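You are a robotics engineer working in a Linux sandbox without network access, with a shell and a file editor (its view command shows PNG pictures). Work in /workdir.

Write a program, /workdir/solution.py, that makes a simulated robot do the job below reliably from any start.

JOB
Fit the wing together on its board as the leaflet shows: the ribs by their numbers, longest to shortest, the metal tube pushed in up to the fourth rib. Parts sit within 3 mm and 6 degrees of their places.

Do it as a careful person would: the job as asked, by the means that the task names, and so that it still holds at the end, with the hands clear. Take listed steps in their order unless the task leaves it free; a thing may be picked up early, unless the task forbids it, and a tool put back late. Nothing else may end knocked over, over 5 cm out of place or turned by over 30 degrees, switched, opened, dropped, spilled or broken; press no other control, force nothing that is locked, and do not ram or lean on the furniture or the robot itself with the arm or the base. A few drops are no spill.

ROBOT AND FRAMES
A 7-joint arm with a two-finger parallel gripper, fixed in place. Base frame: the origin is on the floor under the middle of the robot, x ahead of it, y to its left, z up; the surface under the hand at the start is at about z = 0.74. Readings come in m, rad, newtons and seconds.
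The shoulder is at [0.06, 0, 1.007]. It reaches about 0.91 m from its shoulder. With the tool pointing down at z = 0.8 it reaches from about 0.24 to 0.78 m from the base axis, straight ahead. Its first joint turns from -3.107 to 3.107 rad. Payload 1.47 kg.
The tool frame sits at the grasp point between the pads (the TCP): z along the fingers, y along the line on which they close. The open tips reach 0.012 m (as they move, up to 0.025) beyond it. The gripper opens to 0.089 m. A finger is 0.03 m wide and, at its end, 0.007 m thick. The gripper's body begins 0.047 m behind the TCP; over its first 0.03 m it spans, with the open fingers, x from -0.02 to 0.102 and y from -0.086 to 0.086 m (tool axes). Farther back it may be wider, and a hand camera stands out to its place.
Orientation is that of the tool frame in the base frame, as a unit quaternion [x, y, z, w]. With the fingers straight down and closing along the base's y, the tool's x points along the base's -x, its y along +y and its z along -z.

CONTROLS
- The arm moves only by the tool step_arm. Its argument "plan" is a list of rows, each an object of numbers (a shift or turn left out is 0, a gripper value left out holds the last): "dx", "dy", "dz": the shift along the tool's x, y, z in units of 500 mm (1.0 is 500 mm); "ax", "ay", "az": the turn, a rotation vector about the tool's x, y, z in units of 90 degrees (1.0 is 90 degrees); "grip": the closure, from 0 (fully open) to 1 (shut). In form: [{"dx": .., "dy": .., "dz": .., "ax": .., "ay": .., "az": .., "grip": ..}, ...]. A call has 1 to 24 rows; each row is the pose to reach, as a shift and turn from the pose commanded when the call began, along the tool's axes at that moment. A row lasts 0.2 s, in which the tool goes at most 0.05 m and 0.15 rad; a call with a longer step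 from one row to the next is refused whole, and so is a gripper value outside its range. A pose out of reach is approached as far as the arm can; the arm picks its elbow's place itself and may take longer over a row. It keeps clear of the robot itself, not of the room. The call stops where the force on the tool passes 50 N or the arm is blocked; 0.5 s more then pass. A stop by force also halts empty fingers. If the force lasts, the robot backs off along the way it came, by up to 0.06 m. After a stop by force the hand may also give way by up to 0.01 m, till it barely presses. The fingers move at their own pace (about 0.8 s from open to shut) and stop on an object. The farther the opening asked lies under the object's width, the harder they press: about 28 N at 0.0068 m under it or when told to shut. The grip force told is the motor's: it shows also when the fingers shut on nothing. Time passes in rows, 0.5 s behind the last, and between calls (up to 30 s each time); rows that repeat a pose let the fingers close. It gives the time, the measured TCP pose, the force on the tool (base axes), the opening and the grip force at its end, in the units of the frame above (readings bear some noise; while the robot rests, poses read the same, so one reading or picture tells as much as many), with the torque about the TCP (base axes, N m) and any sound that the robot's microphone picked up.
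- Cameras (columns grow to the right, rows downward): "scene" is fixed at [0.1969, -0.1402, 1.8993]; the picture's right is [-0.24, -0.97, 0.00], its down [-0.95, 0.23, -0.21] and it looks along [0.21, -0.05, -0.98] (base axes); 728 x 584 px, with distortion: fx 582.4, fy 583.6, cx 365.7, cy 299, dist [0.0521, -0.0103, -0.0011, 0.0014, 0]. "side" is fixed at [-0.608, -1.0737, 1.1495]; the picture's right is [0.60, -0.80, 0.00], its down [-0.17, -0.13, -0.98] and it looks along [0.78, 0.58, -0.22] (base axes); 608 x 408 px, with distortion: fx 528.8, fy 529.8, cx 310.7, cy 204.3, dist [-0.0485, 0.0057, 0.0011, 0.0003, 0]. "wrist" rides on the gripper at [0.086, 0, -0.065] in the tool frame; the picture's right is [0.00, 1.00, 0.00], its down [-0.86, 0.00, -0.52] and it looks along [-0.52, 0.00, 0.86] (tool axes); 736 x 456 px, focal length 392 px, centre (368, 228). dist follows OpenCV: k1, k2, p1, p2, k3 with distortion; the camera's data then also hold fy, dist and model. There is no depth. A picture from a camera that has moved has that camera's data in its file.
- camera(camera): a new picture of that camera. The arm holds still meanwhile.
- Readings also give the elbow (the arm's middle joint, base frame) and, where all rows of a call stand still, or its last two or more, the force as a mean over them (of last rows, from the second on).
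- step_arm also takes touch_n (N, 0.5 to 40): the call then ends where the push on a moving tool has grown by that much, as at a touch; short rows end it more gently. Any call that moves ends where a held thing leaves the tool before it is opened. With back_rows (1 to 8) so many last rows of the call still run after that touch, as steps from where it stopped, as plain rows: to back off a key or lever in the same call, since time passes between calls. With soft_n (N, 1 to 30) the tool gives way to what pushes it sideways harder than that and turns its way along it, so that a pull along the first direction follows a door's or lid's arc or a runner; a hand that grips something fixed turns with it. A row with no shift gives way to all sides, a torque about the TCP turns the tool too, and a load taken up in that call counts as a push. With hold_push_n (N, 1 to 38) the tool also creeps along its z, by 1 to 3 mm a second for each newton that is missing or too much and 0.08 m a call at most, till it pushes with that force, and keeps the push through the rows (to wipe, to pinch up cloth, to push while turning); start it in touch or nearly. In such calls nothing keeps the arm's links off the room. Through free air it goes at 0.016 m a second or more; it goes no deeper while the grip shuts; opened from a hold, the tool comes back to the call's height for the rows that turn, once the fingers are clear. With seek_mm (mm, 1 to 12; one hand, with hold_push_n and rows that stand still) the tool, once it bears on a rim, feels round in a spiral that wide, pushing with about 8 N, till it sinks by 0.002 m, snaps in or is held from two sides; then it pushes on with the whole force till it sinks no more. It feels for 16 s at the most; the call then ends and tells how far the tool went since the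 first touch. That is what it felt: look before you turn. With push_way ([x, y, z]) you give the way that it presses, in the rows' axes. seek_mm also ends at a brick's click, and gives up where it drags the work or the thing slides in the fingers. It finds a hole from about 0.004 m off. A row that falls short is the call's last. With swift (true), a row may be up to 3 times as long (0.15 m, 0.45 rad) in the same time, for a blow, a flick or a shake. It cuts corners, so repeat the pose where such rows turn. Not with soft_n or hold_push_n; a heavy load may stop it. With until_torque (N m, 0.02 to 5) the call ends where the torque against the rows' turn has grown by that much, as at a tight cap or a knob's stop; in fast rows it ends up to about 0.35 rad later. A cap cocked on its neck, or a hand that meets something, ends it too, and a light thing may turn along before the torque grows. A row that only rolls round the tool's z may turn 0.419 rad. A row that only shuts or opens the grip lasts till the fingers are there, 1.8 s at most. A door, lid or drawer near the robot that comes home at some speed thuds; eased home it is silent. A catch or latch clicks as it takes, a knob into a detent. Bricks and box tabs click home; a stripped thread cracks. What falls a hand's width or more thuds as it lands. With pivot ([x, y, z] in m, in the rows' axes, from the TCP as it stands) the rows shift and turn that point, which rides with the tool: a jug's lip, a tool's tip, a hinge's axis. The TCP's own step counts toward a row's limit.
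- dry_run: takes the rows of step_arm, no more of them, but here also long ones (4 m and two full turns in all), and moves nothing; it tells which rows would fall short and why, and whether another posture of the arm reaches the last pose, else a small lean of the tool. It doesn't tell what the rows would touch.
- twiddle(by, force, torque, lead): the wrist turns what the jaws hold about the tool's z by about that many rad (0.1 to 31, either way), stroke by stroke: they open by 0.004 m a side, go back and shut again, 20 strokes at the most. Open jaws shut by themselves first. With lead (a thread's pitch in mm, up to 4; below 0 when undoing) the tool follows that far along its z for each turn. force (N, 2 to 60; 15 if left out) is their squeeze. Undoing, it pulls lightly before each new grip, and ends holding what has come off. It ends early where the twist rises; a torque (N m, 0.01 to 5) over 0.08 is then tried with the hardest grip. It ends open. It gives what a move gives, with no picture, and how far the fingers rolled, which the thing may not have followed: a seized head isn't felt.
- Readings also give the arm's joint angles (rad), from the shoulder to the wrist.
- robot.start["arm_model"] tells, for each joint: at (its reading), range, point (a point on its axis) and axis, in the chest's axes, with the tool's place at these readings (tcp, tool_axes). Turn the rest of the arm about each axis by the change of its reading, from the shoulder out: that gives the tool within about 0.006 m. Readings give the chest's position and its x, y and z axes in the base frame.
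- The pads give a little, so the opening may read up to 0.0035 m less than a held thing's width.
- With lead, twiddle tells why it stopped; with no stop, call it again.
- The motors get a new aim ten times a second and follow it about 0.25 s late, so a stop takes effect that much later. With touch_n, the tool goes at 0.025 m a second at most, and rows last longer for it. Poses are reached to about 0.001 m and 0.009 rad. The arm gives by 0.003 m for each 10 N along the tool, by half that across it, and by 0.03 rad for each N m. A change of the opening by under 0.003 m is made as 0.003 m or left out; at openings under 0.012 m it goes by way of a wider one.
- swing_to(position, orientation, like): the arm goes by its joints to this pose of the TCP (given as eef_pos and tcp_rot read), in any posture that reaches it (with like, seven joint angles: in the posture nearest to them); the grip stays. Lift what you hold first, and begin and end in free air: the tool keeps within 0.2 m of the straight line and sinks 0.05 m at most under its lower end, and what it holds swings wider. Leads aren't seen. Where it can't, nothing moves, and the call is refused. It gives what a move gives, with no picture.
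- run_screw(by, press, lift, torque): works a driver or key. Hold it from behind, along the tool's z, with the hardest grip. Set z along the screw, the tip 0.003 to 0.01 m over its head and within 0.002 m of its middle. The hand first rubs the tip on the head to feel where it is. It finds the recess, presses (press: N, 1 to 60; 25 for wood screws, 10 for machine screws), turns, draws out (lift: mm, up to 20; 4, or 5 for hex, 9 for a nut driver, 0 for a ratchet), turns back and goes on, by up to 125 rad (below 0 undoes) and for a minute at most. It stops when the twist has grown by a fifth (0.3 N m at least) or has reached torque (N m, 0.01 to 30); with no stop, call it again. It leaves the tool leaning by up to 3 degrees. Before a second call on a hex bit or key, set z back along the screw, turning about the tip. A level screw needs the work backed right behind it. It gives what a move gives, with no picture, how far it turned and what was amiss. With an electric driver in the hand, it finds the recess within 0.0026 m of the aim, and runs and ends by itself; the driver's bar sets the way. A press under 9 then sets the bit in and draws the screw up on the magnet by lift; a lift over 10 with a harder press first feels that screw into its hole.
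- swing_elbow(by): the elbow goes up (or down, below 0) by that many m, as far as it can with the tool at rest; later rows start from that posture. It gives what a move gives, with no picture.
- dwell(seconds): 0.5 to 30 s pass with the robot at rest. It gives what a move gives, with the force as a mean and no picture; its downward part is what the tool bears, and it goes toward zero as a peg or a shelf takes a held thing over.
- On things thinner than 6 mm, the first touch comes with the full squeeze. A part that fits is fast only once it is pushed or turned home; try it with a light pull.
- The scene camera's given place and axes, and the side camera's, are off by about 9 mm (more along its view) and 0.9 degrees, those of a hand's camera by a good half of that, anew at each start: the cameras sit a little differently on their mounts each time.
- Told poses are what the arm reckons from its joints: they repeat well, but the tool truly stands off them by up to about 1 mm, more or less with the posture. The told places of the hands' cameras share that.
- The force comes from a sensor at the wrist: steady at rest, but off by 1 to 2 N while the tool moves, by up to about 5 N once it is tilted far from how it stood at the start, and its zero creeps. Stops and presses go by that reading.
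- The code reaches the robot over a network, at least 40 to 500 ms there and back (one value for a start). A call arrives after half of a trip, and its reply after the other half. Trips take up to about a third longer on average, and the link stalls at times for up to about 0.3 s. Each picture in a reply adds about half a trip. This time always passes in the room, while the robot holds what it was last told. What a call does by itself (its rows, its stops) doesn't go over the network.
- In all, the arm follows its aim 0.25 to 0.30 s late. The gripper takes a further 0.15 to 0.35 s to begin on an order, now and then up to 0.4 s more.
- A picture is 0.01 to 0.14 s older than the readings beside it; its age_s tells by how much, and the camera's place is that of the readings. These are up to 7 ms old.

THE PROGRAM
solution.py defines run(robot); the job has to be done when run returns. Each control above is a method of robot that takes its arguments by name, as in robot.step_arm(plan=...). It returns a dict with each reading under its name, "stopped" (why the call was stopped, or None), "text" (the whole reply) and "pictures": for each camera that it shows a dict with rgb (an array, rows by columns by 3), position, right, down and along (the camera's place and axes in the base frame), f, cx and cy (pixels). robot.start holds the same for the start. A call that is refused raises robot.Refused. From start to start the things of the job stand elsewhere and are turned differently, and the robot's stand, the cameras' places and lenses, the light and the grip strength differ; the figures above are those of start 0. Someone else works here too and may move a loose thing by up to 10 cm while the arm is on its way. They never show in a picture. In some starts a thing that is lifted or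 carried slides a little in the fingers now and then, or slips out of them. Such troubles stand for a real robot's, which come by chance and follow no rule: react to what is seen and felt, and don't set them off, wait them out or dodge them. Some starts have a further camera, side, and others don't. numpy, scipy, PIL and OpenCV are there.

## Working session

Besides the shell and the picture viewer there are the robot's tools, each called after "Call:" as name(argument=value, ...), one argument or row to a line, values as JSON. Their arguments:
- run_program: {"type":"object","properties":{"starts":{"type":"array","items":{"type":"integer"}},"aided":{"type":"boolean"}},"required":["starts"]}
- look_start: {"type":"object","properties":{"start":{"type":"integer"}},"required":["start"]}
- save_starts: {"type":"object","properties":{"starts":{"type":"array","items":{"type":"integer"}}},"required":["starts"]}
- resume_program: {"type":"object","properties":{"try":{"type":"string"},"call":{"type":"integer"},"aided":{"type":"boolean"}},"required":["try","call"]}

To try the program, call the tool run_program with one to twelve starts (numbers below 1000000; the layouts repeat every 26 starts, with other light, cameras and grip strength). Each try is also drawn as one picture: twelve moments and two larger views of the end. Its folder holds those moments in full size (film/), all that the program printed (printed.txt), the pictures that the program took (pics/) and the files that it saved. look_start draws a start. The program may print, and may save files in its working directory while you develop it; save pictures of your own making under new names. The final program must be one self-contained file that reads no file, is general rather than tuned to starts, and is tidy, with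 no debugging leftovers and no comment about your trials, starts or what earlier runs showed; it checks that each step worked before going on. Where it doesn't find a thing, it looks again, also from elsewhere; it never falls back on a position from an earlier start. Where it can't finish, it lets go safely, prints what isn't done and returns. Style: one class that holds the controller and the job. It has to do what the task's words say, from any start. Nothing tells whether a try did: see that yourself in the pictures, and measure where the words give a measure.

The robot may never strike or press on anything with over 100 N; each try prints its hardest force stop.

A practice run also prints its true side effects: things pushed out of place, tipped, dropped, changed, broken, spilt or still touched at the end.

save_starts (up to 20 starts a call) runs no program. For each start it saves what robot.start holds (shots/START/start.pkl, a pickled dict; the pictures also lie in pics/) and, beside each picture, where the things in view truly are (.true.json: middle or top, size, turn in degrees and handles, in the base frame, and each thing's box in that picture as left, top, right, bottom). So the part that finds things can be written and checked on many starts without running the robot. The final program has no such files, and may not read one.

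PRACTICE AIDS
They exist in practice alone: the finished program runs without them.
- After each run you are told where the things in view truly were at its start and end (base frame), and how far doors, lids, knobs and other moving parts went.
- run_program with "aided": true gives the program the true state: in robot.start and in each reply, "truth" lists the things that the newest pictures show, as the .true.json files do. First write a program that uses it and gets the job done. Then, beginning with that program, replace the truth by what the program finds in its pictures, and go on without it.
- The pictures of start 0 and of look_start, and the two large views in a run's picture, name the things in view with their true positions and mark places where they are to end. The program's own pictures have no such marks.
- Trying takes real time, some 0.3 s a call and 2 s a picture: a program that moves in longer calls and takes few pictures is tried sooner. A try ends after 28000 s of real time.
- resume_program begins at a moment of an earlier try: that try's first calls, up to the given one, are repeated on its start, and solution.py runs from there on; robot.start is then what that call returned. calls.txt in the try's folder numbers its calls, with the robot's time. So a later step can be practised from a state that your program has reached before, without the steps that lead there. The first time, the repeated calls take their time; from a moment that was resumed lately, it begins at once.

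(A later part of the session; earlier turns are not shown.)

```bash
cd /workdir && cat build.sh && wc -l src/*.py && cat src/a_geometry.py src/b_vision.py
```

```text
cd /workdir && cat src/a_geometry.py src/b_vision.py src/c_find.py src/d_robot.py src/x_dev.py > solution.py && python -m pyflakes solution.py 2>/dev/null; python -c "import ast;ast.parse(open('/workdir/solution.py').read())"
  346 src/a_geometry.py
  254 src/b_vision.py
  330 src/c_find.py
  731 src/d_robot.py
  103 src/x_dev.py
   21 src/y_exp.py
   96 src/y_phys.py
   59 src/y_survey.py
 1940 total
"""Assembles the glider wing on its building board.

Lengths are in mm and poses are 4 x 4 matrices.  The board's frame has its origin in the middle
of the top face, x (u) from root to tip and y (v) toward the leading edge.  A part's frame has
its origin in the middle of its underside, x along it and y across it, where the fingers close.
"""
from copy import copy
from itertools import product
from types import SimpleNamespace

import cv2
import numpy as np
from scipy.spatial.transform import Rotation

TABLE_Z = 740.0
BOARD_Z = 760.0
RACK_Z = 744.0
REST_Z = 752.0
SHOULDER = np.array([60.0, 0.0, 1007.0])
FULL_OPENING = 88.9
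CAMERA_TILT = 0.5429
CRUISE_Z = 865.0
TIPPING = 1.134
ATTEMPTS = 14
LOOKOUTS = ((425, 20), (320, -110), (0, 60), (620, 160), (560, -140), (380, 260), (-425, 20), (-320, -110), (0, -120),
            (-600, 120))


# ---------------------------------------------------------------- poses

def pose(x=0.0, y=0.0, z=0.0, yaw=0.0, pitch=0.0, roll=0.0):
    matrix = np.eye(4)
    matrix[:3, :3] = Rotation.from_euler('ZYX', [yaw, pitch, roll]).as_matrix()
    matrix[:3, 3] = x, y, z
    return matrix


def twist(step):
    """The pose made of a shift (mm) and a rotation vector (mrad)."""
    matrix = np.eye(4)
    matrix[:3, :3] = cv2.Rodrigues(np.array(step[3:], float) / 1000)[0]
    matrix[:3, 3] = step[:3]
    return matrix


def untwist(matrix):
    return np.r_[matrix[:3, 3], Rotation.from_matrix(matrix[:3, :3]).as_rotvec() * 1000]


def inverse(matrix):
    result = np.eye(4)
    result[:3, :3] = matrix[:3, :3].T
    result[:3, 3] = -matrix[:3, :3].T @ matrix[:3, 3]
    return result


def apply(matrix, points):
    return np.asarray(points, float) @ matrix[:3, :3].T + matrix[:3, 3]


def shifted(matrix, step):
    result = matrix.copy()
    result[:3, 3] += step
    return result


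def raised(matrix, height):
    return shifted(matrix, (0, 0, height))


def wrap(angle):
    return (angle + np.pi) % (2 * np.pi) - np.pi


def heading_of(matrix):
    return np.arctan2(matrix[1, 0], matrix[0, 0])


def bearing_of(point):
    return np.arctan2(point[1] - SHOULDER[1], point[0] - SHOULDER[0])


def aligned(matrix, other):
    """A pose, turned end for end if that makes it head the same way as another."""
    return matrix @ pose(yaw=np.pi * (matrix[:3, 0] @ other[:3, 0] < 0))


def hand(point, heading, lean=0.0, roll=0.0):
    """The tool pointing down, its camera toward heading and its fingers leaning that way."""
    return pose(*point, heading, -lean, np.pi + roll)


def fingertip(opening):
    """How far the fingertips reach beyond the TCP."""
    return np.sqrt(55.0 ** 2 - (35.465 - (FULL_OPENING - opening) / 2) ** 2) - 30.0


CAMERA = pose(86, 0, -65, 0, -CAMERA_TILT) @ pose(yaw=np.pi / 2)
HAND = np.array([(0, 0, 25), (115, 25, -60), (115, -25, -60), (115, 0, -110), (0, 70, -50), (0, -70, -50),
                 (0, 0, -150), (0, 0, -300)])


def aimed(tool, point, distance):
    """The tool's pose, shifted so that the camera looks straight at a point."""
    return shifted(tool, point - apply(tool @ CAMERA, (0, 0, distance)))


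def viewpoint(point, distance, heading, lean):
    return aimed(hand(point, heading, lean), point, distance)


def strain(tool):
    """How hard a pose is for the arm: 0 when easy, over 1 at the end of its reach or of its wrist's turn."""
    wrist = apply(tool, (0, 0, -247)) - SHOULDER
    axial = wrist @ tool[:3, 2]
    stretch = np.hypot(axial, np.sqrt(wrist @ wrist - axial ** 2) - 76)
    turn = abs(wrap(heading_of(tool) - bearing_of(tool[:3, 3])))
    return max(0.0, (stretch - 600) / 40, (230 - stretch) / 40, (turn - 2.3) / 0.6) ** 2 + 10 * (stretch > 644)


def intrusion(tool, width, points):
    """How deep the deepest of some points lies under or between the fingers, as they go round a part of this width."""
    x, y, z = apply(inverse(tool), points).T
    return np.min([17 - abs(x), width / 2 + 12 - abs(y), fingertip(width) - z], 0).max(initial=0)


def path(start, end, stride):
    """Poses from start to end, a row apart, turning the way that the wrist's last joint allows."""
    ends = []
    for matrix in (start, end):
        yaw, pitch, roll = Rotation.from_matrix(matrix[:3, :3]).as_euler('ZYX')
        bearing = bearing_of(matrix[:3, 3])
        ends.append(np.r_[matrix[:3, 3], bearing + wrap(yaw - bearing), pitch, roll % (2 * np.pi)])
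    change = ends[1] - ends[0]
    turn = abs(change[3]) * 0.4 + np.linalg.norm(change[3:]) * 0.6 + np.linalg.norm(change[4:]) * 0.5
    count = int(np.ceil(max(np.linalg.norm(change[:3]) / stride, turn / 0.14, 1e-6)))
    return [pose(*(ends[0] + change * (k + 1) / count)) for k in range(count)]


def trail(start, targets, stride):
    """Poses from start through all targets."""
    poses = [start]
    for target in targets:
        if np.abs(target - poses[-1]).max() > 1e-6:
            poses += path(poses[-1], target, stride)
    return poses[1:] or [start]


def nearest_on_path(poses, point):
    """The pose along a path of poses that lies nearest to a point."""
    options = []
    for start, end in zip(poses, poses[1:]):
        step = untwist(inverse(start) @ end)
        share = apply(inverse(start), point) @ step[:3] / max(step[:3] @ step[:3], 1e-9)
        options.append(start @ twist(step * np.clip(share, 0, 1)))
    return min(options, key=lambda option: np.linalg.norm(option[:3, 3] - point))


# ---------------------------------------------------------------- shapes

def prism(outline, axis, low, high, spacing=2.5):
    """A polygon drawn out along an axis, with sample points on all its edges."""
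    outline = np.array(outline, float)
    sides = np.roll(outline, -1, 0) - outline
    turn = np.sign(np.sum(outline[:, 0] * sides[:, 1] - outline[:, 1] * sides[:, 0]))
    normals = np.insert(turn * sides[:, ::-1] * [1, -1], axis, 0, 1)
    normals /= np.linalg.norm(normals, axis=1)[:, None]
    near, far = np.insert(outline, axis, low, 1), np.insert(outline, axis, high, 1)
    cap = np.eye(3)[axis]
    faces, samples = [near, far], []
    for i in range(len(outline)):
        j = (i + 1) % len(outline)
        faces.append(np.array([near[i], near[j], far[j], far[i]]))
        for a, b, first, second in ((near[i], near[j], normals[i], -cap), (far[i], far[j], normals[i], cap),
                                    (near[i], far[i], normals[i], normals[i - 1])):
            length = np.linalg.norm(b - a)
            count = max(1, round(length / (spacing if length > 30 else spacing / 2)) - 1)
            for share in (np.arange(count) + 1) / (count + 1):
                samples.append([a + (b - a) * share, (b - a) / length, first, second])
    return SimpleNamespace(faces=faces, samples=np.array(samples), corners=np.vstack([near, far]))


def moved(shape, matrix):
    samples = shape.samples @ matrix[:3, :3].T
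    samples[:, 0] += matrix[:3, 3]
    return SimpleNamespace(faces=[apply(matrix, face) for face in shape.faces], samples=samples,
                           corners=apply(matrix, shape.corners))


def joined(shapes):
    return SimpleNamespace(faces=[face for shape in shapes for face in shape.faces],
                           samples=np.vstack([shape.samples for shape in shapes]),
                           corners=np.vstack([shape.corners for shape in shapes]))


def slot(middle, width, mouth, floor):
    """Corners of a square slot, from low x to high x."""
    a, b = middle - width / 2, middle + width / 2
    return [(a, mouth), (a, floor), (b, floor), (b, mouth)]


def chord(u):
    return 190 - 6 * (u + 159) / 44


def spar_shape(height, sweep):
    top = []
    for x in np.arange(-154, 155, 44) / np.cos(sweep):
        top += [(x - 3.1, height), (x - 2.2, height - 2), (x - 2.2, height / 2),
                (x + 2.2, height / 2), (x + 2.2, height - 2), (x + 3.1, height)]
    bottom = [(-166, 0)] + slot(-44, 9.2, 0, 3) + [(168, 0)]
    return prism(bottom + [(168, height)] + top[::-1] + [(-166, height)], 1, -2, 2)


def rib_top(c, x):
    s = ((c - 34) / 2 + 10.65 - x) / c
    return 1.4 * c * (0.2969 * np.sqrt(s) - 0.126 * s - 0.3516 * s ** 2 + 0.2843 * s ** 3 - 0.1015 * s ** 4)


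def rib_shape(c):
    half, main = (c - 34) / 2, 0.22 * c - 6.35
    notch, floor = main + 20, rib_top(c, main + 20) - 9
    bottom = [(-half, 0)] + slot(main - 0.4 * c, 4.8, 0, 6) + slot(main, 4.6, 0, 7) + [(half, 0)]
    nose = [(x, rib_top(c, x)) for x in np.linspace(half, notch + 4.2, 4)]
    dip = [(notch + 3.25, floor + 7), (notch + 3.25, floor), (notch - 3.25, floor), (notch - 3.25, floor + 7.5)]
    back = [(x, rib_top(c, x)) for x in np.linspace(notch - 4.2, -half, 13)]
    return prism(bottom + nose + dip + back, 1, -2, 2)


def tip_shape(low=0.0):
    flat = slot(-32.6, 5.4, 15, 2.5) + slot(26.1, 4.6, 15, 2.5) + slot(46.1, 7.5, 15, 6)
    arc = [(55.25, 15), (55.1, 9), (54, 4.4), (52, 0.6), (48, -3.5), (44, -6.25), (40, -8.3), (30, -11.6),
           (20, -13.55), (10, -14.65)]
    return prism(flat + arc + [(0, -15)] + [(-x, y) for x, y in arc[::-1]], 2, low, 16)


def box_outline(width, height):
    return [(-width / 2, 0), (width / 2, 0), (width / 2, height), (-width / 2, height)]


def make_part(name, kind, body, place, tips, spots, rolls=(), face=None):
    """A part with its place on the board.

    tips is the height above its underside to which the fingertips go, spots are the points along it where
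    the fingers find room at that place, and rolls are the angles by which it can fall over.
    """
    length, width, height = np.ptp(body.corners, axis=0)
    part = SimpleNamespace(name=name, kind=kind, material=kind, body=body, shape=face or body, place=place,
                           length=length, width=width, height=height, roll=0.0, offset=np.eye(4),
                           tips=tips, spots={spot: abs(spot - spots[0]) / 150 for spot in spots}, crowding={},
                           balance=0.05 * length * (kind == 'rib'), crosswise=False,
                           pose=None, hint=None, last_seen=None, blocked=[], open_side=0, fitted=False)
    part.fallen = [posture_of(part, roll) for roll in np.radians(rolls)]
    return part


def resting(body, roll):
    """The pose that rolls a body and lays it centred on the plane z = 0."""
    _, y, z = apply(pose(roll=roll), body.corners).T
    return pose(0, -(y.min() + y.max()) / 2, -z.min(), roll=roll)


def posture_of(part, roll):
    """A part that has rolled by an angle, as a part of its own; its place is where it can be laid down."""
    posture = copy(part)
    posture.roll, posture.offset, posture.tips = roll, resting(part.body, roll), None
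    posture.body = posture.shape = moved(part.body, posture.offset)
    _, posture.width, posture.height = np.ptp(posture.body.corners, axis=0)
    posture.spots = {part.balance + step: abs(step) / 100 + 2 * (abs(step) > 9)
                     for step in range(-168, 169, 8 if part.kind == 'rib' else 24)
                     if abs(part.balance + step) < part.length / 2 + 5}
    if part.kind == 'spar':
        posture.material = 'rib'
        posture.place = pose(-5, 6, 8, roll=0.45) if abs(roll) > 2.5 else part.place
    elif part.kind == 'tip':
        posture.tips, posture.place = 5, pose(100, -99)
    elif part.kind == 'tube':
        posture.place = pose(0, 152, TABLE_Z - BOARD_Z)
    elif part.kind == 'rib' and roll:
        side, (u, v, _) = 2 * np.sign(roll), part.place[:3, 3]
        posture.shape = moved(prism(part.body.faces[0][:, ::2], 1, side - 0.01, side + 0.01), posture.offset)
        posture.material, posture.place = 'face', pose(np.clip(u + 8, -140, 146), v, 13, np.pi / 2)
    elif part.kind != 'rib':
        posture.crosswise, posture.place = True, pose(-5, -7, 12.6, -np.pi / 2, 0.0296)
        posture.spots = {135: 0, -135: 0, 150: 0.3, -150: 0.3, 0: 4}
    return posture


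def section(part, spot):
    """The middle and the width of a part where the fingers close on it, and the height that their tips go to."""
    x, y, z = part.body.samples[:, 0].T
    near = abs(x - spot) < 15
    y, z = y[near], z[near]
    tips = z.min() - 1 if np.ptp(y) > 10 else max(z.min() - 1, z.max() - 14)
    return (y.min() + y.max()) / 2, np.ptp(y), tips if part.tips is None else part.tips


def make_parts():
    """The parts in the leaflet's order."""
    nose = prism([(-4.5, 0), (3, 0), (4.5, 2), (4.5, 5.5), (1.8, 10.2), (-4.5, 14)], 0, -167, 167)
    wedge = prism([(11, 0), (11, 8), (-11, 4), (-11, 0)], 0, -167, 167)
    tube = prism([(4 * np.cos(a), 4 + 4 * np.sin(a)) for a in np.arange(16) * np.pi / 8], 0, -85, 85)
    spar_spots, edge_spots = (0, -18, 24, 55, -72, 80, -103, 103), (0, -24, 24, -55, 55, -80, 80, -103, 103)
    ribs = [make_part(f'rib {i + 1}', 'rib', rib_shape(chord(u)), pose(u, 46.35 - 0.22 * chord(u), 0, np.pi / 2),
                      7, (max(0, 10 - 3 * i), -6), (90, -90, 50, -50)) for i, u in enumerate(range(-159, 150, 44))]
    return [
        make_part('main spar', 'spar', spar_shape(14, 0), pose(-5, 40), 4, spar_spots, (90, -90, 180)),
        make_part('rear spar', 'spar', spar_shape(12, 0.05449), pose(-5, -27.6, 0, 0.05449), 3.5, spar_spots,
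                  (90, -90, 180)),
        make_part('leading edge', 'edge', nose, pose(-5, 82.82, 0, -0.03816), 0.5, edge_spots, (90, -120)),
        make_part('trailing edge', 'edge', wedge, pose(-5, -70.68, 0, 0.09787), -1.2, edge_spots, (90, -90)),
        *ribs,
        make_part('carbon spar', 'carbon', prism(box_outline(6, 9), 0, -160, 160), pose(-5, 60, 12.5, 0, 0.021),
                  2, (0, -44, 44, -88, 88), (90,)),
        make_part('tip block', 'tip', tip_shape(), pose(166.7, 13.9, 0, np.pi / 2), 11, (0,), face=tip_shape(15.99)),
        make_part('tube', 'tube', tube, pose(-114, 13, 8), -1, (-28, -12))]


def jig_blocks(parts):
    """The orange blocks that are glued to the board."""
    def block(length, top, at):
        return moved(prism([(0, 0), (5, 0), (5, top), (1.5, top), (0, top - 1.5)], 0, -length / 2, length / 2), at)

    blocks = []
    for part in parts[:4]:
        top = 7 if part.height > 10 else 4.5
        for x in np.array([-132, 132]) / part.place[0, 0]:
            for turn in (0, np.pi):
                blocks.append(block(12, top, part.place @ pose(x, yaw=turn) @ pose(y=part.width / 2 + 0.35)))
        if part.kind == 'spar':
            blocks.append(moved(prism(box_outline(16, 2.6), 0, -4, 4), part.place @ pose(-44)))
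        else:
            for turn in (-np.pi / 2, np.pi / 2):
                blocks.append(block(part.width, top, part.place @ pose(yaw=turn) @ pose(y=167.5)))
    return blocks + [block(16, 7, pose(182.4, 14, 0, -np.pi / 2))]


def plan_lines():
    """Sample points and directions on the lines that are printed on the board."""
    ends = [((u, 40 + 0.28 * chord(u), 0), (u, 40 - 0.72 * chord(u), 0)) for u in range(-159, 150, 44)]
    ends += [((-170, 40 + k * chord(-170), 0), (160, 40 + k * chord(160), 0)) for k in (0, -0.4, 0.28, -0.72)]
    samples = []
    for a, b in np.array(ends, float):
        length = np.linalg.norm(b - a)
        samples += [[a + (b - a) * s / length - [0, 0.17, 0], (b - a) / length] for s in np.arange(1.5, length, 3)]
    return np.array(samples)


# ---------------------------------------------------------------- pictures

TABLE_TINT = np.array([-0.28, -0.21])


def tint_of(colours):
    """Log ratios of red and of blue to green."""
    logs = np.log(colours + 4)
    return logs[..., 0] - logs[..., 1], logs[..., 2] - logs[..., 1]


def white_balance(rgb):
    """Gains that give the green table its true tint, or None if the picture shows no table."""
    colours = cv2.blur(rgb, (5, 5))[::4, ::4].reshape(-1, 3).astype(np.float32)
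    red, blue = tint_of(colours)
    green = (red < -0.06) & (blue < -0.08) & (red + blue < -0.33) & (colours[:, 1] > 40)
    if green.mean() < 0.05:
        return None
    shift = TABLE_TINT - [np.median(red[green]), np.median(blue[green])]
    return np.exp([shift[0], 0, shift[1]]).astype(np.float32)


def is_table(colours):
    red, blue = tint_of(colours)
    return (red < -0.1) & (blue < -0.05) & (colours[..., 1] > 12)


def is_paper(colours, white):
    """Whether colours can be those of the board's paper, which looks warmer in the shade of wood."""
    red, blue = tint_of(colours)
    level = colours[..., 1] / white
    return (red - blue < np.interp(level, (0.35, 0.85), (0.47, 0.19))) & (red > -0.13) & (level > 0.16)


def is_kind(colours, kind, white):
    """Whether colours can be those of a part of this kind."""
    red, blue = tint_of(colours)
    if kind == 'sheet':
        return is_paper(colours, white)
    if kind == 'block':
        return (red > 0.3) & (red - blue > 0.7)
    if kind == 'tip':
        return (red > 0.5) & (blue > -0.4) & (colours[..., 0] > 0.25 * white)
    if kind == 'carbon':
        level = colours[..., 1] / white
        return (red > -0.1) & (red - blue < np.interp(level, (0.15, 0.3), (0.2, 0.08))) & (level < 0.7)
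    if kind == 'tube':
        return (red > -0.1) & (red - blue < 0.2)
    if kind == 'face':
        return (red > 0) & (red < 0.26) & (red - blue > 0.25) & (colours[..., 1] > 0.45 * white)
    if kind == 'edge':
        return (red > -0.04) & (red < 0.3) & (red - blue > 0.12) & (colours[..., 1] > 0.2 * white)
    return (red > 0.02) & (red < 0.62) & (red - blue > 0.25)


def make_view(picture, position, opening, gains):
    """A picture with the tool's pose; the picture's axes tell the tool's turn more finely than the readings."""
    axes = Rotation.from_matrix(np.array([picture['right'], picture['down'], picture['along']]).T).as_matrix()
    tool = pose(*position)
    tool[:3, :3] = axes @ CAMERA[:3, :3].T
    rgb = np.asarray(picture['rgb']).astype(np.float32)
    image = rgb * gains
    burnt = (rgb[..., 0] > 248) & (image[..., 2] < 0.85 * image[..., 1])
    image[burnt, 0] = np.maximum(image[burnt, 0], 1.08 * image[burnt, 1])
    table = is_table(cv2.blur(image, (3, 3)))
    white = min(250.0, 1.75 * np.median(image[..., 1][table])) if table.mean() > 0.01 else 200.0
    return SimpleNamespace(image=image, camera=tool @ CAMERA, tool=tool, opening=opening, white=white,
                           focal=picture['f'], centre=np.array([picture['cx'], picture['cy']]) - 0.5)


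def project(view, points):
    """Pixels of points that are given in the camera's frame."""
    return points[..., :2] / np.maximum(points[..., 2:], 5) * view.focal + view.centre


def paint(view, shape, relation, scale=1):
    """The mask of a shape whose pose in the camera's frame is relation."""
    mask = np.zeros(np.array(view.image.shape[:2]) * scale, np.uint8)
    for face in shape.faces:
        points = apply(relation, face)
        if points[:, 2].min() < 10:
            points = clip_near(points)
        if len(points):
            pixels = (project(view, points) + 0.5) * scale - 0.5
            cv2.fillPoly(mask, [np.round(pixels * 16).astype(np.int32)], 1, shift=4)
    return mask


def clip_near(points, near=10):
    kept = []
    for a, b in zip(points, np.roll(points, -1, 0)):
        if a[2] >= near:
            kept.append(a)
        if (a[2] >= near) != (b[2] >= near):
            kept.append(a + (b - a) * (near - a[2]) / (b[2] - a[2]))
    return np.array(kept)


def unhidden(view, mount):
    """The mask of the pixels that the fingers leave free."""
    end, half = fingertip(view.opening), view.opening / 2
    fingers = [prism([(side * half, end), (side * (half + 7.5), end), (side * (half + 9), end - 17),
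                      (side * (half + 13), end - 17), (side * (half + 24), end - 70), (side * half, end - 70)],
                     0, -15.5, 15.5, 50) for side in (-1, 1)]
    mask = paint(view, joined(fingers), inverse(CAMERA @ mount))
    mask[[0, -1]] = 0
    free = cv2.dilate(mask, np.ones((9, 9), np.uint8)) == 0
    free[:2], free[-2:], free[:, :2], free[:, -2:] = False, False, False, False
    return free


def read_mask(mask, pixels):
    """A mask's values at pixels; False outside the picture."""
    cells = np.round(pixels).astype(int)
    inside = (cells >= 0).all(-1) & (cells < mask.shape[::-1]).all(-1)
    cells = np.where(inside[..., None], cells, 0)
    return inside & (mask[cells[..., 1], cells[..., 0]] > 0)


def read_image(view, pixels):
    pixels = pixels.astype(np.float32)
    return cv2.remap(view.image, pixels[..., 0], pixels[..., 1], cv2.INTER_LINEAR, borderMode=cv2.BORDER_REPLICATE)


def colours_at(view, points):
    return read_image(view, project(view, apply(view.seen, points))[None])[0]


def crosswise(view, points, directions, relation):
    """Pixels of points on edges, and unit vectors across those edges in the picture."""
    pixels = project(view, apply(relation, points))
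    along = project(view, apply(relation, points + 0.1 * directions)) - pixels
    along /= np.linalg.norm(along, axis=1)[:, None] + 1e-12
    return pixels, along[:, ::-1] * [1, -1]


def outline(view, shape, relation):
    """The visible points of a shape's outline: in its frame, as pixels, and their outward normals."""
    eye = inverse(relation)[:3, 3]
    points, directions, first, second = shape.samples.transpose(1, 0, 2)
    rim = ((eye - points) * first).sum(1) * ((eye - points) * second).sum(1) < 0
    rim &= apply(relation, points)[:, 2] > 20
    points = points[rim]
    pixels, normals = crosswise(view, points, directions[rim], relation)
    mask = paint(view, shape, relation, 2)
    ahead, behind = (read_mask(mask, (pixels + side * normals) * 2 + 0.5) for side in (1.2, -1.2))
    normals[ahead] *= -1
    keep = (ahead != behind) & read_mask(view.free, pixels)
    return points[keep], pixels[keep], normals[keep]


def profiles(view, pixels, normals, offsets, spread=1):
    """Colours along the normals, and whether the fingers leave them free."""
    spots = pixels[:, None] + normals[:, None] * offsets[:, None]
    sideways = (normals[:, ::-1] * [1, -1])[:, None]
    colours = np.mean([read_image(view, spots + k * sideways) for k in range(-spread, spread + 1)], 0)
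    return colours, read_mask(view.free, spots)


NO_MARKS = np.zeros((0, 3)), np.zeros((0, 2)), np.zeros((0, 2))


def contrast(inner, outer):
    """Weights that tell two lights apart, mainly by tint, as shading changes their brightness."""
    change, mean = outer - inner, outer + inner
    share = (change * mean).sum(-1, keepdims=True) / ((mean * mean).sum(-1, keepdims=True) + 1e-12)
    weights = change - 0.96 * share * mean
    return weights, np.maximum((weights * change).sum(-1), 1e-12)


def outline_marks(view, shape, kind, relation, reach):
    """Points of a shape's outline, each with the nearest place where the picture shows that outline."""
    points, pixels, normals = outline(view, shape, relation)
    if not len(points):
        return NO_MARKS
    offsets = np.arange(-reach - 4, reach + 4.1, 0.5)
    colours, free = profiles(view, pixels, normals, offsets)
    body = is_kind(colours, kind, view.white) & free
    if kind == 'tip':
        ground = colours[..., 0] - colours[..., 1] < 0.15 * view.white
    elif kind in ('face', 'carbon'):
        ground = ~body
    elif kind == 'sheet':
        ground = is_table(colours) | is_kind(colours, 'rib', view.white)
    else:
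        ground = is_table(colours) | is_paper(colours, view.white) & read_mask(view.board, pixels)[:, None]
        if kind == 'tube':
            ground |= is_kind(colours, 'rib', view.white)
        else:
            body &= ~ground
    ground &= free & ~body
    light = (colours / 255) ** 2.2
    at = np.arange(8, len(offsets) - 8)
    steep = contrast(np.roll(light, 2, 1), np.roll(light, -2, 1))[1]
    edge = (steep[:, at] >= steep[:, at - 1]) & (steep[:, at] > steep[:, at + 1])
    edge &= steep[:, at] > 0.12 * contrast(light[:, at - 6], light[:, at + 6])[1]
    edge &= (ground[:, at + 4] | ground[:, at + 7]) & (body[:, at - 3] | body[:, at - 6]) & ~ground[:, at - 3]
    found = edge.any(1)
    best = at[np.where(edge, np.abs(offsets[at]), np.inf).argmin(1)][found]
    window = np.take_along_axis(light[found], (best[:, None] + np.arange(-5, 6))[..., None], 1)
    inner, outer = window[:, :2].mean(1), window[:, -2:].mean(1)
    weights, total = contrast(inner, outer)
    level = ((window - inner[:, None]) * weights[:, None]).sum(2) / total[:, None]
    shift = offsets[best] - 2.75 + 0.5 * (1 - np.clip(2 * level - 0.5, 0, 1)).sum(1)
    return points[found], pixels[found] + normals[found] * shift[:, None], normals[found]


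def line_marks(view, lines, relation, reach):
    """Points of the printed lines, each with the place where the picture shows a line."""
    pixels, normals = crosswise(view, lines[:, 0], lines[:, 1], relation)
    keep = read_mask(view.free, pixels) & (apply(relation, lines[:, 0])[:, 2] > 20)
    if not keep.any():
        return NO_MARKS
    points, pixels, normals = lines[keep, 0], pixels[keep], normals[keep]
    offsets = np.arange(-reach - 4, reach + 4.1, 0.5)
    colours, free = profiles(view, pixels, normals, offsets, 3)
    red = colours[..., 0]
    paper = is_paper(colours, view.white) & free
    depth = np.minimum(red[:, :-14], red[:, 14:]) - red[:, 7:-7]
    depth *= paper[:, :-14] & paper[:, 14:] & (np.abs(red[:, :-14] - red[:, 14:]) < 0.06 * view.white)
    depth *= colours[:, 7:-7, 2] > red[:, 7:-7] - 0.04 * view.white
    best, rows = depth.argmax(1), np.arange(len(depth))
    window = np.take_along_axis(red, best[:, None] + np.arange(15), 1)
    ink = np.clip(np.linspace(window[:, 0], window[:, -1], 15, axis=1) - window, 0, None) ** 2
    shift = offsets[best] + 0.5 * (ink * np.arange(15)).sum(1) / (ink.sum(1) + 1e-6)
    found = depth[rows, best] > 0.03 * view.white
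    return points[found], (pixels + normals * shift[:, None])[found], normals[found]


def adjust(views, relate, gauge, spreads, reaches):
    """Fits unknowns so that a model meets the pictures.

    relate(unknowns) gives the model's pose in each camera's frame, gauge(view, relation, reach) the marks,
    and spreads how far each unknown may be from zero.  Also returns how many marks agree.
    """
    spreads = np.array(spreads, float)
    unknowns = np.zeros(len(spreads))

    def misses(values):
        return np.concatenate([((project(view, apply(relation, points)) - pixels) * normals).sum(1)
                               for view, relation, (points, pixels, normals) in zip(views, relate(values), marks)])

    for reach in reaches:
        marks = [gauge(view, relation, reach) for view, relation in zip(views, relate(unknowns))]
        now = misses(unknowns)
        slopes = np.array([misses(unknowns + step) - now for step in np.eye(len(spreads)) * 0.1]).T * 10
        step = np.zeros(len(spreads))
        for scale in np.geomspace(reach, reach / 5, 5):
            weighted = slopes.T / (1 + ((now + slopes @ step) / scale) ** 2)
            step = -np.linalg.solve(weighted @ slopes + np.diag(spreads ** -2), weighted @ now + unknowns / spreads ** 2)
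        unknowns = unknowns + step
    return unknowns, int((np.abs(misses(unknowns)) < 1.0).sum())
```

```bash
cd /workdir && cat src/c_find.py
```

```text
# ---------------------------------------------------------------- finding things

def on_plane(view, pixels, height):
    """Where the rays through pixels meet a level plane."""
    rays = np.c_[(pixels - view.centre) / view.focal, np.ones(len(pixels))] @ view.camera[:3, :3].T
    return view.camera[:3, 3] + rays * ((height - view.camera[2, 3]) / np.minimum(rays[:, 2], -0.05))[:, None]


def match_blocks(view, blocks):
    """The board's rough pose from the pattern of its orange blocks, or None."""
    colours = cv2.blur(view.image, (2, 2))
    red, blue = tint_of(colours)
    orange = (red > 0.4) & (blue < -0.4) & (colours[..., 0] > 0.4 * view.white) & view.free
    _, _, stats, middles = cv2.connectedComponentsWithStats(orange.astype(np.uint8))
    spots = on_plane(view, middles[stats[:, 4] >= 5][1:], BOARD_Z + 4)[:, :2]
    if not 6 <= len(spots) <= 120:
        return None
    spots = spots[:, 0] + 1j * spots[:, 1]
    model = np.array([complex(*block.corners.mean(0)[:2]) for block in blocks])
    best, result = 5.5, None
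    for yaw in np.radians(np.arange(0, 360, 1.5)):
        shifts = (spots[:, None] - model * np.exp(1j * yaw))
        trials = shifts.ravel()
        scores = np.exp(-np.abs(shifts - trials[:, None, None]).min(2) ** 2 / 50).sum(1)
        if scores.max() > best:
            best, middle = scores.max(), trials[scores.argmax()]
            result = pose(middle.real, middle.imag, BOARD_Z, yaw)
    return result


def wing_masks(view, parts, board):
    """The pixels that may show a fitted part, and those that are sure to show its wood unless something lies on it."""
    wood, carbon = np.zeros((2, *view.free.shape), np.uint8)
    for part in parts:
        if part.fitted:
            (carbon if part.kind == 'carbon' else wood)[paint(view, part.body, view.seen @ board @ part.place) > 0] = 1
    margin = np.ones((3, 3), np.uint8)
    return cv2.dilate(wood | carbon, margin) > 0, cv2.erode(wood, margin) > cv2.dilate(carbon, margin, iterations=2)


def materials(view):
    """A map of the picture for each material: 1 where it shows, -1 where something else does, 0 where unknown."""
    colours = cv2.GaussianBlur(view.image, (0, 0), 0.7)
    table = is_table(colours) & view.free
    if table.mean() > 0.02:
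        weight = cv2.blur(table.astype(np.float32), (81, 81))[..., None]
        light = cv2.blur(colours * table[..., None], (81, 81)) + 0.03 * np.median(colours[table], 0)
        colours = colours * (weight + 0.03) / light * np.exp([TABLE_TINT[0], 0, TABLE_TINT[1]]) * 115
    red, blue = tint_of(colours)
    level, warmth = colours[..., 1] / 200, red - blue
    pale = (red > -0.11) & (blue < -0.14) & (warmth > 0.1) & (level > 0.6)
    grey = (red > -0.1) & (warmth < 0.23) & ~pale
    span = np.ones((int(16 * view.focal / (view.camera[2, 3] - BOARD_Z)) | 1,) * 2, np.uint8)
    beyond = cv2.morphologyEx((grey & view.free & (view.board == 0)).astype(np.uint8), cv2.MORPH_OPEN, span)
    beyond = cv2.morphologyEx(cv2.dilate(beyond, span), cv2.MORPH_CLOSE, span, iterations=3) > 0
    scarlet = (red > 0.5) & (blue > -0.48 * red) & (level > 0.08)
    wood = ((red > -0.02) & (warmth > 0.2) | pale) & (red < 0.72) & ~scarlet
    wood &= ~(is_paper(colours, 200) & (view.board > 0))
    masks = dict(rib=wood, edge=wood & (red < 0.19) & (level > 0.6) & (warmth < 0.8),
                 spar=wood & ((red > 0.16) | (level < 0.6)), face=wood & (red < 0.26) & (level > 0.5), tip=scarlet,
                 carbon=np.where(view.board, is_kind(colours, 'carbon', 170),
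                                 grey & (level < 0.75) | (level < 0.17) & (warmth < 0.4)),
                 tube=grey & (level > np.where(view.board, 0.2, 0.35)))
    layers = {kind: np.where(mask & ~beyond, 1, -1).astype(np.float32) * view.clear for kind, mask in masks.items()}
    for kind in ('rib', 'edge', 'spar', 'face'):
        layers[kind][view.wing & (layers[kind] > 0)] = 0
    layers['tube'] *= np.where((layers['tube'] < 0) | (view.board == 0), 1, 0.2 + 4 * view.wood).astype(np.float32)
    return layers


def lay_flat(view, layer, height, cell):
    """A map of the picture as seen from above on a level plane, and the place of the map's middle."""
    middle = on_plane(view, view.centre[None], height)[0]
    half = int(min(1.15 * np.linalg.norm(middle - view.camera[:3, 3]), 500) / cell)
    grid = np.arange(-half, half + 1) * cell
    points = np.dstack([*np.meshgrid(grid, grid), np.zeros((len(grid),) * 2)]) + middle
    pixels = project(view, apply(view.seen, points)).astype(np.float32)
    return cv2.remap(layer, pixels[..., 0], pixels[..., 1], cv2.INTER_LINEAR), middle


def find_bars(view, layer, length, width, height, least, cell=2.0):
    """Poses of rectangles that are filled with a material and have little of it round them, best first."""
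    flat, middle = lay_flat(view, layer, height, cell)
    half = len(flat) // 2
    inner = [int(size / cell) | 1 for size in (length - 4, width - 2)]
    boxes = [inner, (inner[0] + 14, inner[1]), (inner[0], inner[1] + 10), (inner[0], inner[1] + 14)]
    peaks = []
    for angle in np.arange(0, 180, 1.0 if length > 10 * width else 2.0):
        turned = cv2.warpAffine(flat, cv2.getRotationMatrix2D((half, half), angle, 1), flat.shape)
        bar, longer, wide, wider = (cv2.boxFilter(turned, -1, box, normalize=False) for box in boxes)
        fill = bar / np.prod(inner)
        score = fill - 0.15 * (longer - bar) / (14 * inner[1]) - 0.4 * (wider - wide) / (4 * inner[0])
        score[fill < least] = 0
        while score.max() > least + 0.2:
            row, column = np.unravel_index(score.argmax(), score.shape)
            place = pose(*middle, np.radians(angle)) @ pose((column - half) * cell, (row - half) * cell)
            peaks.append((score[row, column], place))
            score[max(0, row - inner[1] - 4):row + inner[1] + 5] = 0
    found = []
    for _, place in sorted(peaks, key=lambda peak: -peak[0]):
        if not any(overlap(place, length, other, length, width + 12) for other in found):
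            found.append(place)
    return found


def overlap(place, length, other, other_length, reach):
    """Whether a bar lies along another one, within a reach to either side."""
    x, y, _ = apply(inverse(other) @ place, np.outer(np.linspace(-0.5, 0.5, 9), (length, 0, 0))).T
    return ((abs(x) < other_length / 2) & (abs(y) < reach)).mean() > 0.3


def bar_size(part):
    """The rectangle that a part fills when seen from above."""
    if part.kind == 'tip':
        return 104, 24
    if part.material == 'face':
        return part.length, 12
    return part.length, 22 if part.width > 20 else min(part.width, 6)


def fit(part, guess, views, spreads, reaches=(8, 4, 2.5, 2)):
    """The pose near a guess at which a part's outline meets the pictures, and how many of its points agree."""
    values, count = adjust(views, lambda x: [view.seen @ guess @ twist(x) for view in views],
                           lambda view, relation, reach: outline_marks(view, part.shape, part.material, relation, reach),
                           spreads, reaches)
    return guess @ twist(values), count


def cover(view, layer, shape, place):
    """The area of a shape's silhouette that shows a material, less the area that does not."""
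    mask = paint(view, shape, view.seen @ place, 3)
    return float((cv2.resize(mask.astype(np.float32), layer.shape[::-1], interpolation=cv2.INTER_AREA) * layer).sum())


def likeness(view, layer, shape, place):
    """1 where a material fills a shape's silhouette and is nowhere round it, 0 where nothing sets it off."""
    mask = paint(view, shape, view.seen @ place)
    ring = cv2.dilate(mask, np.ones((9, 9), np.uint8)) > cv2.dilate(mask, np.ones((5, 5), np.uint8))
    if mask.sum() < 50 or not ring.any():
        return 0.0
    return float(layer[mask > 0].mean() - layer[ring].mean()) / 2


def right_wood(part, view, place):
    """Tells the two spars apart: the main spar is of a yellower wood than the rear one."""
    inside = (cv2.erode(paint(view, part.shape, view.seen @ place), np.ones((3, 3), np.uint8)) > 0) & view.free
    if part.kind != 'spar' or not inside.any():
        return inside.any()
    red, blue = tint_of(view.image[inside])
    return (-np.median(blue) > 1.45 * np.median(red)) == (part.name == 'main spar')


def between_ends(view, part, place, reach=60):
    """A strip's pose, moved along its length till it lies between the places where its even top face ends."""
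    along = np.arange(-part.length / 2 - reach, part.length / 2 + reach + 0.1, 0.25)
    pixels = project(view, apply(view.seen @ place, np.outer(along, (1, 0, 0)) + (0, 0, part.height)))
    colours = cv2.GaussianBlur(read_image(view, pixels[None]), (15, 1), 3)[0] / view.white
    steps = np.linalg.norm(np.gradient(colours, axis=0), axis=1) * read_mask(view.free, pixels)
    rough, first = np.cumsum(np.maximum(steps - 0.008, 0)), np.arange(8 * reach + 1)
    last = first + round(part.length * 4)
    scores = steps[first] + steps[last] - 0.2 * (rough[last - 10] - rough[first + 10])
    return place @ pose(along[scores.argmax()] + part.length / 2)


def slid(view, place, height):
    """A pose moved along the camera's line of sight to another height."""
    eye, result = view.camera[:3, 3], place.copy()
    result[:3, 3] = eye + (place[:3, 3] - eye) * (height - eye[2]) / (place[2, 3] - eye[2])
    return result


def measure(part, guess, views, surfaces):
    """A part's pose from a wide and a close view; it is tried both ways round and on each surface."""
    options = []
    for surface, turn in product(surfaces, (0,) if part.kind in ('carbon', 'tube') else (0, np.pi)):
        place = raised(slid(views[0], guess, surface + part.height / 2), -part.height / 2) @ pose(yaw=turn)
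        if part.kind in ('spar', 'edge'):
            place, _ = fit(part, place, views, [4, 3, 4, 1, 40, 20], (14, 8, 4, 2.5))
            options.append(fit(part, place, views[1:], [2, 1, 1, 40 if part.kind == 'spar' else 1, 5, 5], (3, 2, 2)))
        else:
            place, _ = fit(part, place, views[1:], [4, 4, 0.01, 0.01, 0.01, 40], (14, 14, 8, 4, 2.5, 2))
            mismatch = np.linalg.norm((slid(views[0], guess, surface + part.height / 2) - place)[:2, 3])
            options.append((place, fit(part, place, views, [1, 1, 0.01, 0.01, 0.01, 5], (3, 2))[1] - 5 * mismatch))
    return max(options, key=lambda option: option[1])[0]


def settle(part, place, views):
    """The pose near a guess at which a part's silhouette covers most of its material; it needs no sharp outline."""
    layers = [materials(view)[part.material] for view in views]

    def score(option):
        return sum(cover(view, layer, part.shape, option) for view, layer in zip(views, layers))

    place = max((slid(views[0], place, height) for height in range(740, 795, 4)), key=score)
    for size in (6, 6, 3, 3, 3, 1.5, 1.5, 1):
        for axis in ((2, 0, 0, 0, 0, 0), (0, 1, 0, 0, 0, 0), (0, 0, 1, 0, 0, 0), (0, 0, 0, 0, 15, 0), (0, 0, 0, 0, 0, 10)):
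            place = max((place @ twist(np.multiply(axis, step)) for step in (0, size, -size)), key=score)
    return place


def roll_of(place):
    return np.arctan2(place[2, 1], place[2, 2])


def identify(parts, wide, guess, views, surfaces, taken):
    """The posture and pose that best explain a thing which may have fallen over or lie aslant.

    Poses that coincide with a taken one are ruled out.  Also returns the share of the outline that the pictures bear out.
    """
    def trial(posture, start):
        roll = 200 if posture.material in ('face', 'tip') else 5
        place, count = fit(posture, start, views, [4, 3, 4, roll, 40, 20], (14, 14, 8, 4, 2.5, 2))
        known = any(overlap(place, posture.length, other, length, 5) and place[2, 3] < other[2, 3] + 6.5
                    for other, length in taken)
        return count * (abs(roll_of(place)) < 1.15 and not known), posture, place

    options = [trial(posture, raised(slid(wide, guess, surface + posture.height / 2), -posture.height / 2) @ pose(yaw=turn))
               for part in parts for posture in (part, *part.fallen) for surface in surfaces for turn in (0, np.pi)]
    options = sorted(options, key=lambda option: -option[0])[:3]
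    options += [trial(posture, place @ pose(step)) for _, posture, place in options for step in (-24, -12, 0, 12, 24)]
    count, posture, place = max(options, key=lambda option: option[0])
    return posture, place, count / max(1, sum(len(outline(view, posture.shape, view.seen @ place)[0]) for view in views))


def crowding(view, part, place):
    """For each spot along a part, the share of the room for the fingers that something else takes up."""
    shares = {}
    for spot in part.spots:
        middle, width, _ = section(part, spot)
        points = apply(place, [(spot + x, middle + side * (width / 2 + y), 0)
                               for x in range(-16, 17, 4) for y in (4, 7, 10, 14) for side in (-1, 1)])
        colours = colours_at(view, points)
        shares[spot] = 1 - (is_table(colours) | is_paper(colours, view.white)).mean()
    return shares


def open_side(view, part, place):
    """The side of a part, 1 or -1, on which there is much more bare table than on the other, or else 0."""
    points = np.array(list(product(np.linspace(-0.45, 0.45, 19) * part.length, part.width / 2 + np.array([5, 9, 13]), [0])))
    left, right = (is_table(colours_at(view, apply(place, points * (1, side, 1)))).mean() for side in (1, -1))
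    return np.sign(left - right) * (abs(left - right) > 0.3)


def clings(before, after, place, height):
    """Whether the wood beside a part has come along with it, when the part was lifted between two views."""
    points = apply(place, list(product(range(-140, 141, 2), (-34, -28, -22, -16, -10, 10, 16, 22, 28, 34), [0])))
    signs = []
    for view, lift in ((before, 0), (after, 0), (after, height)):
        pixels = project(view, apply(view.seen, points + (0, 0, lift))).astype(np.float32)[None]
        signs.append(cv2.remap(materials(view)['rib'], pixels[..., 0], pixels[..., 1], cv2.INTER_NEAREST)[0])
    was, stayed, came = np.array(signs)[:, np.all(signs, 0)]
    return 1.3 * (came != was).sum() + 8 < (stayed != was).sum()


def upright(part, place):
    """A fitted pose without its roll, which the fingers take out, and without a pitch that is mere noise."""
    yaw, pitch, _ = Rotation.from_matrix(place[:3, :3]).as_euler('ZYX')
    middle = pose(*apply(place, (0, 0, part.height / 2)), yaw, pitch if abs(pitch) > 0.015 else 0)
    return middle @ pose(z=-part.height / 2)


def as_gripped(part, posture, place):
    """The posture, with its pose, that the fingers will hold when they close on a part that lies so."""
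    if part.kind == 'tip' and place[2, 2] < 0.997:
        held = part if len(part.blocked) % 2 else posture_of(part, 0.0)
        held.pose = place
        return held
    if abs(roll_of(place)) > 0.25:
        roll = posture.roll + roll_of(place)
    elif posture.roll < -2 and place[2, 3] > BOARD_Z + 8:
        roll = -np.pi / 2
    else:
        posture.pose = upright(posture, place)
        return posture
    held = posture_of(part, roll)
    held.pose = place @ posture.offset @ inverse(held.offset)
    return held


RACK = SimpleNamespace(material='rib', shape=prism(box_outline(100, 4), 0, -106, 106))


def fit_rack(views, guess):
    """The rack's pose, and for each view a map of the wood that shows beyond its floor."""
    rack, _ = fit(RACK, raised(guess, TABLE_Z - guess[2, 3]), views, [4, 4, 0.01, 0.01, 0.01, 30], (12, 6, 3, 2))
    return rack, [materials(view)['rib'] * (paint(view, RACK.shape, view.seen @ rack) == 0) for view in views]


def rack_moved(view, rack):
    """Whether the rack has slid so far that another rib may stand where one was seen."""
    wood = materials(view)['rib']
    return np.argmax([cover(view, wood, RACK.shape, rack @ pose(shift)) for shift in (0, -26, 26)]) > 0


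def read_rack(views, layers, rack, ribs):
    """The ribs that stand in the rack, each with its pose; they are told apart by their lengths."""
    scores, places = np.zeros((2, 8, len(ribs))), {}
    for way, slot_number, number in np.ndindex(scores.shape):
        guess = rack @ pose(26 * slot_number - 91, 0, RACK_Z - TABLE_Z, (way - 0.5) * np.pi)
        place, _ = fit(ribs[number], guess, views, [2, 1, 0.01, 0.01, 0.01, 8], (6, 2.5))
        places[way, slot_number, number] = place
        scores[way, slot_number, number] = sum(cover(view, layer, ribs[number].shape, place)
                                               for view, layer in zip(views, layers))
    scores[scores.max(2).sum(1).argmax()] += 40
    found = []
    for slot_number in range(8):
        way, number = np.unravel_index(scores[:, slot_number].argmax(), (2, len(ribs)))
        if scores[way, slot_number, number] > 150:
            found.append((ribs[number], places[way, slot_number, number]))
    return found


def find_stray(views, layers, rack, rib, others):
    """The pose of a rib that stands anywhere in the rack among the others, or None."""
    layers = [layer * ~np.any([cv2.dilate(paint(view, other.shape, view.seen @ other.pose), np.ones((5, 5), np.uint8))
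                               for other in others] + [0 * layer], 0) for view, layer in zip(views, layers)]
    steps = np.array(list(product(np.arange(-108, 109, 1.5), range(-54, 55, 3), [0]))) @ rack[:3, :3].T
    options = []
    for yaw in np.radians(np.arange(80, 101, 2.5)):
        place = rack @ pose(z=RACK_Z - TABLE_Z, yaw=yaw)
        points = apply(place, rib.shape.samples[::4, 0] * [0.98, 0, 0.9] + [0, 0, 1]) + steps[:, None]
        scores = 0
        for view, layer in zip(views, layers):
            pixels = project(view, apply(view.seen, points)).astype(np.float32)
            scores += cv2.remap(layer, pixels[..., 0], pixels[..., 1], cv2.INTER_LINEAR).mean(1)
        options.append((scores.max(), shifted(place, steps[scores.argmax()])))
    score, place = max(options, key=lambda option: option[0])
    return fit(rib, place, views, [3, 2, 1, 0.01, 10, 20], (6, 3, 2))[0] if score > 0.12 else None
```

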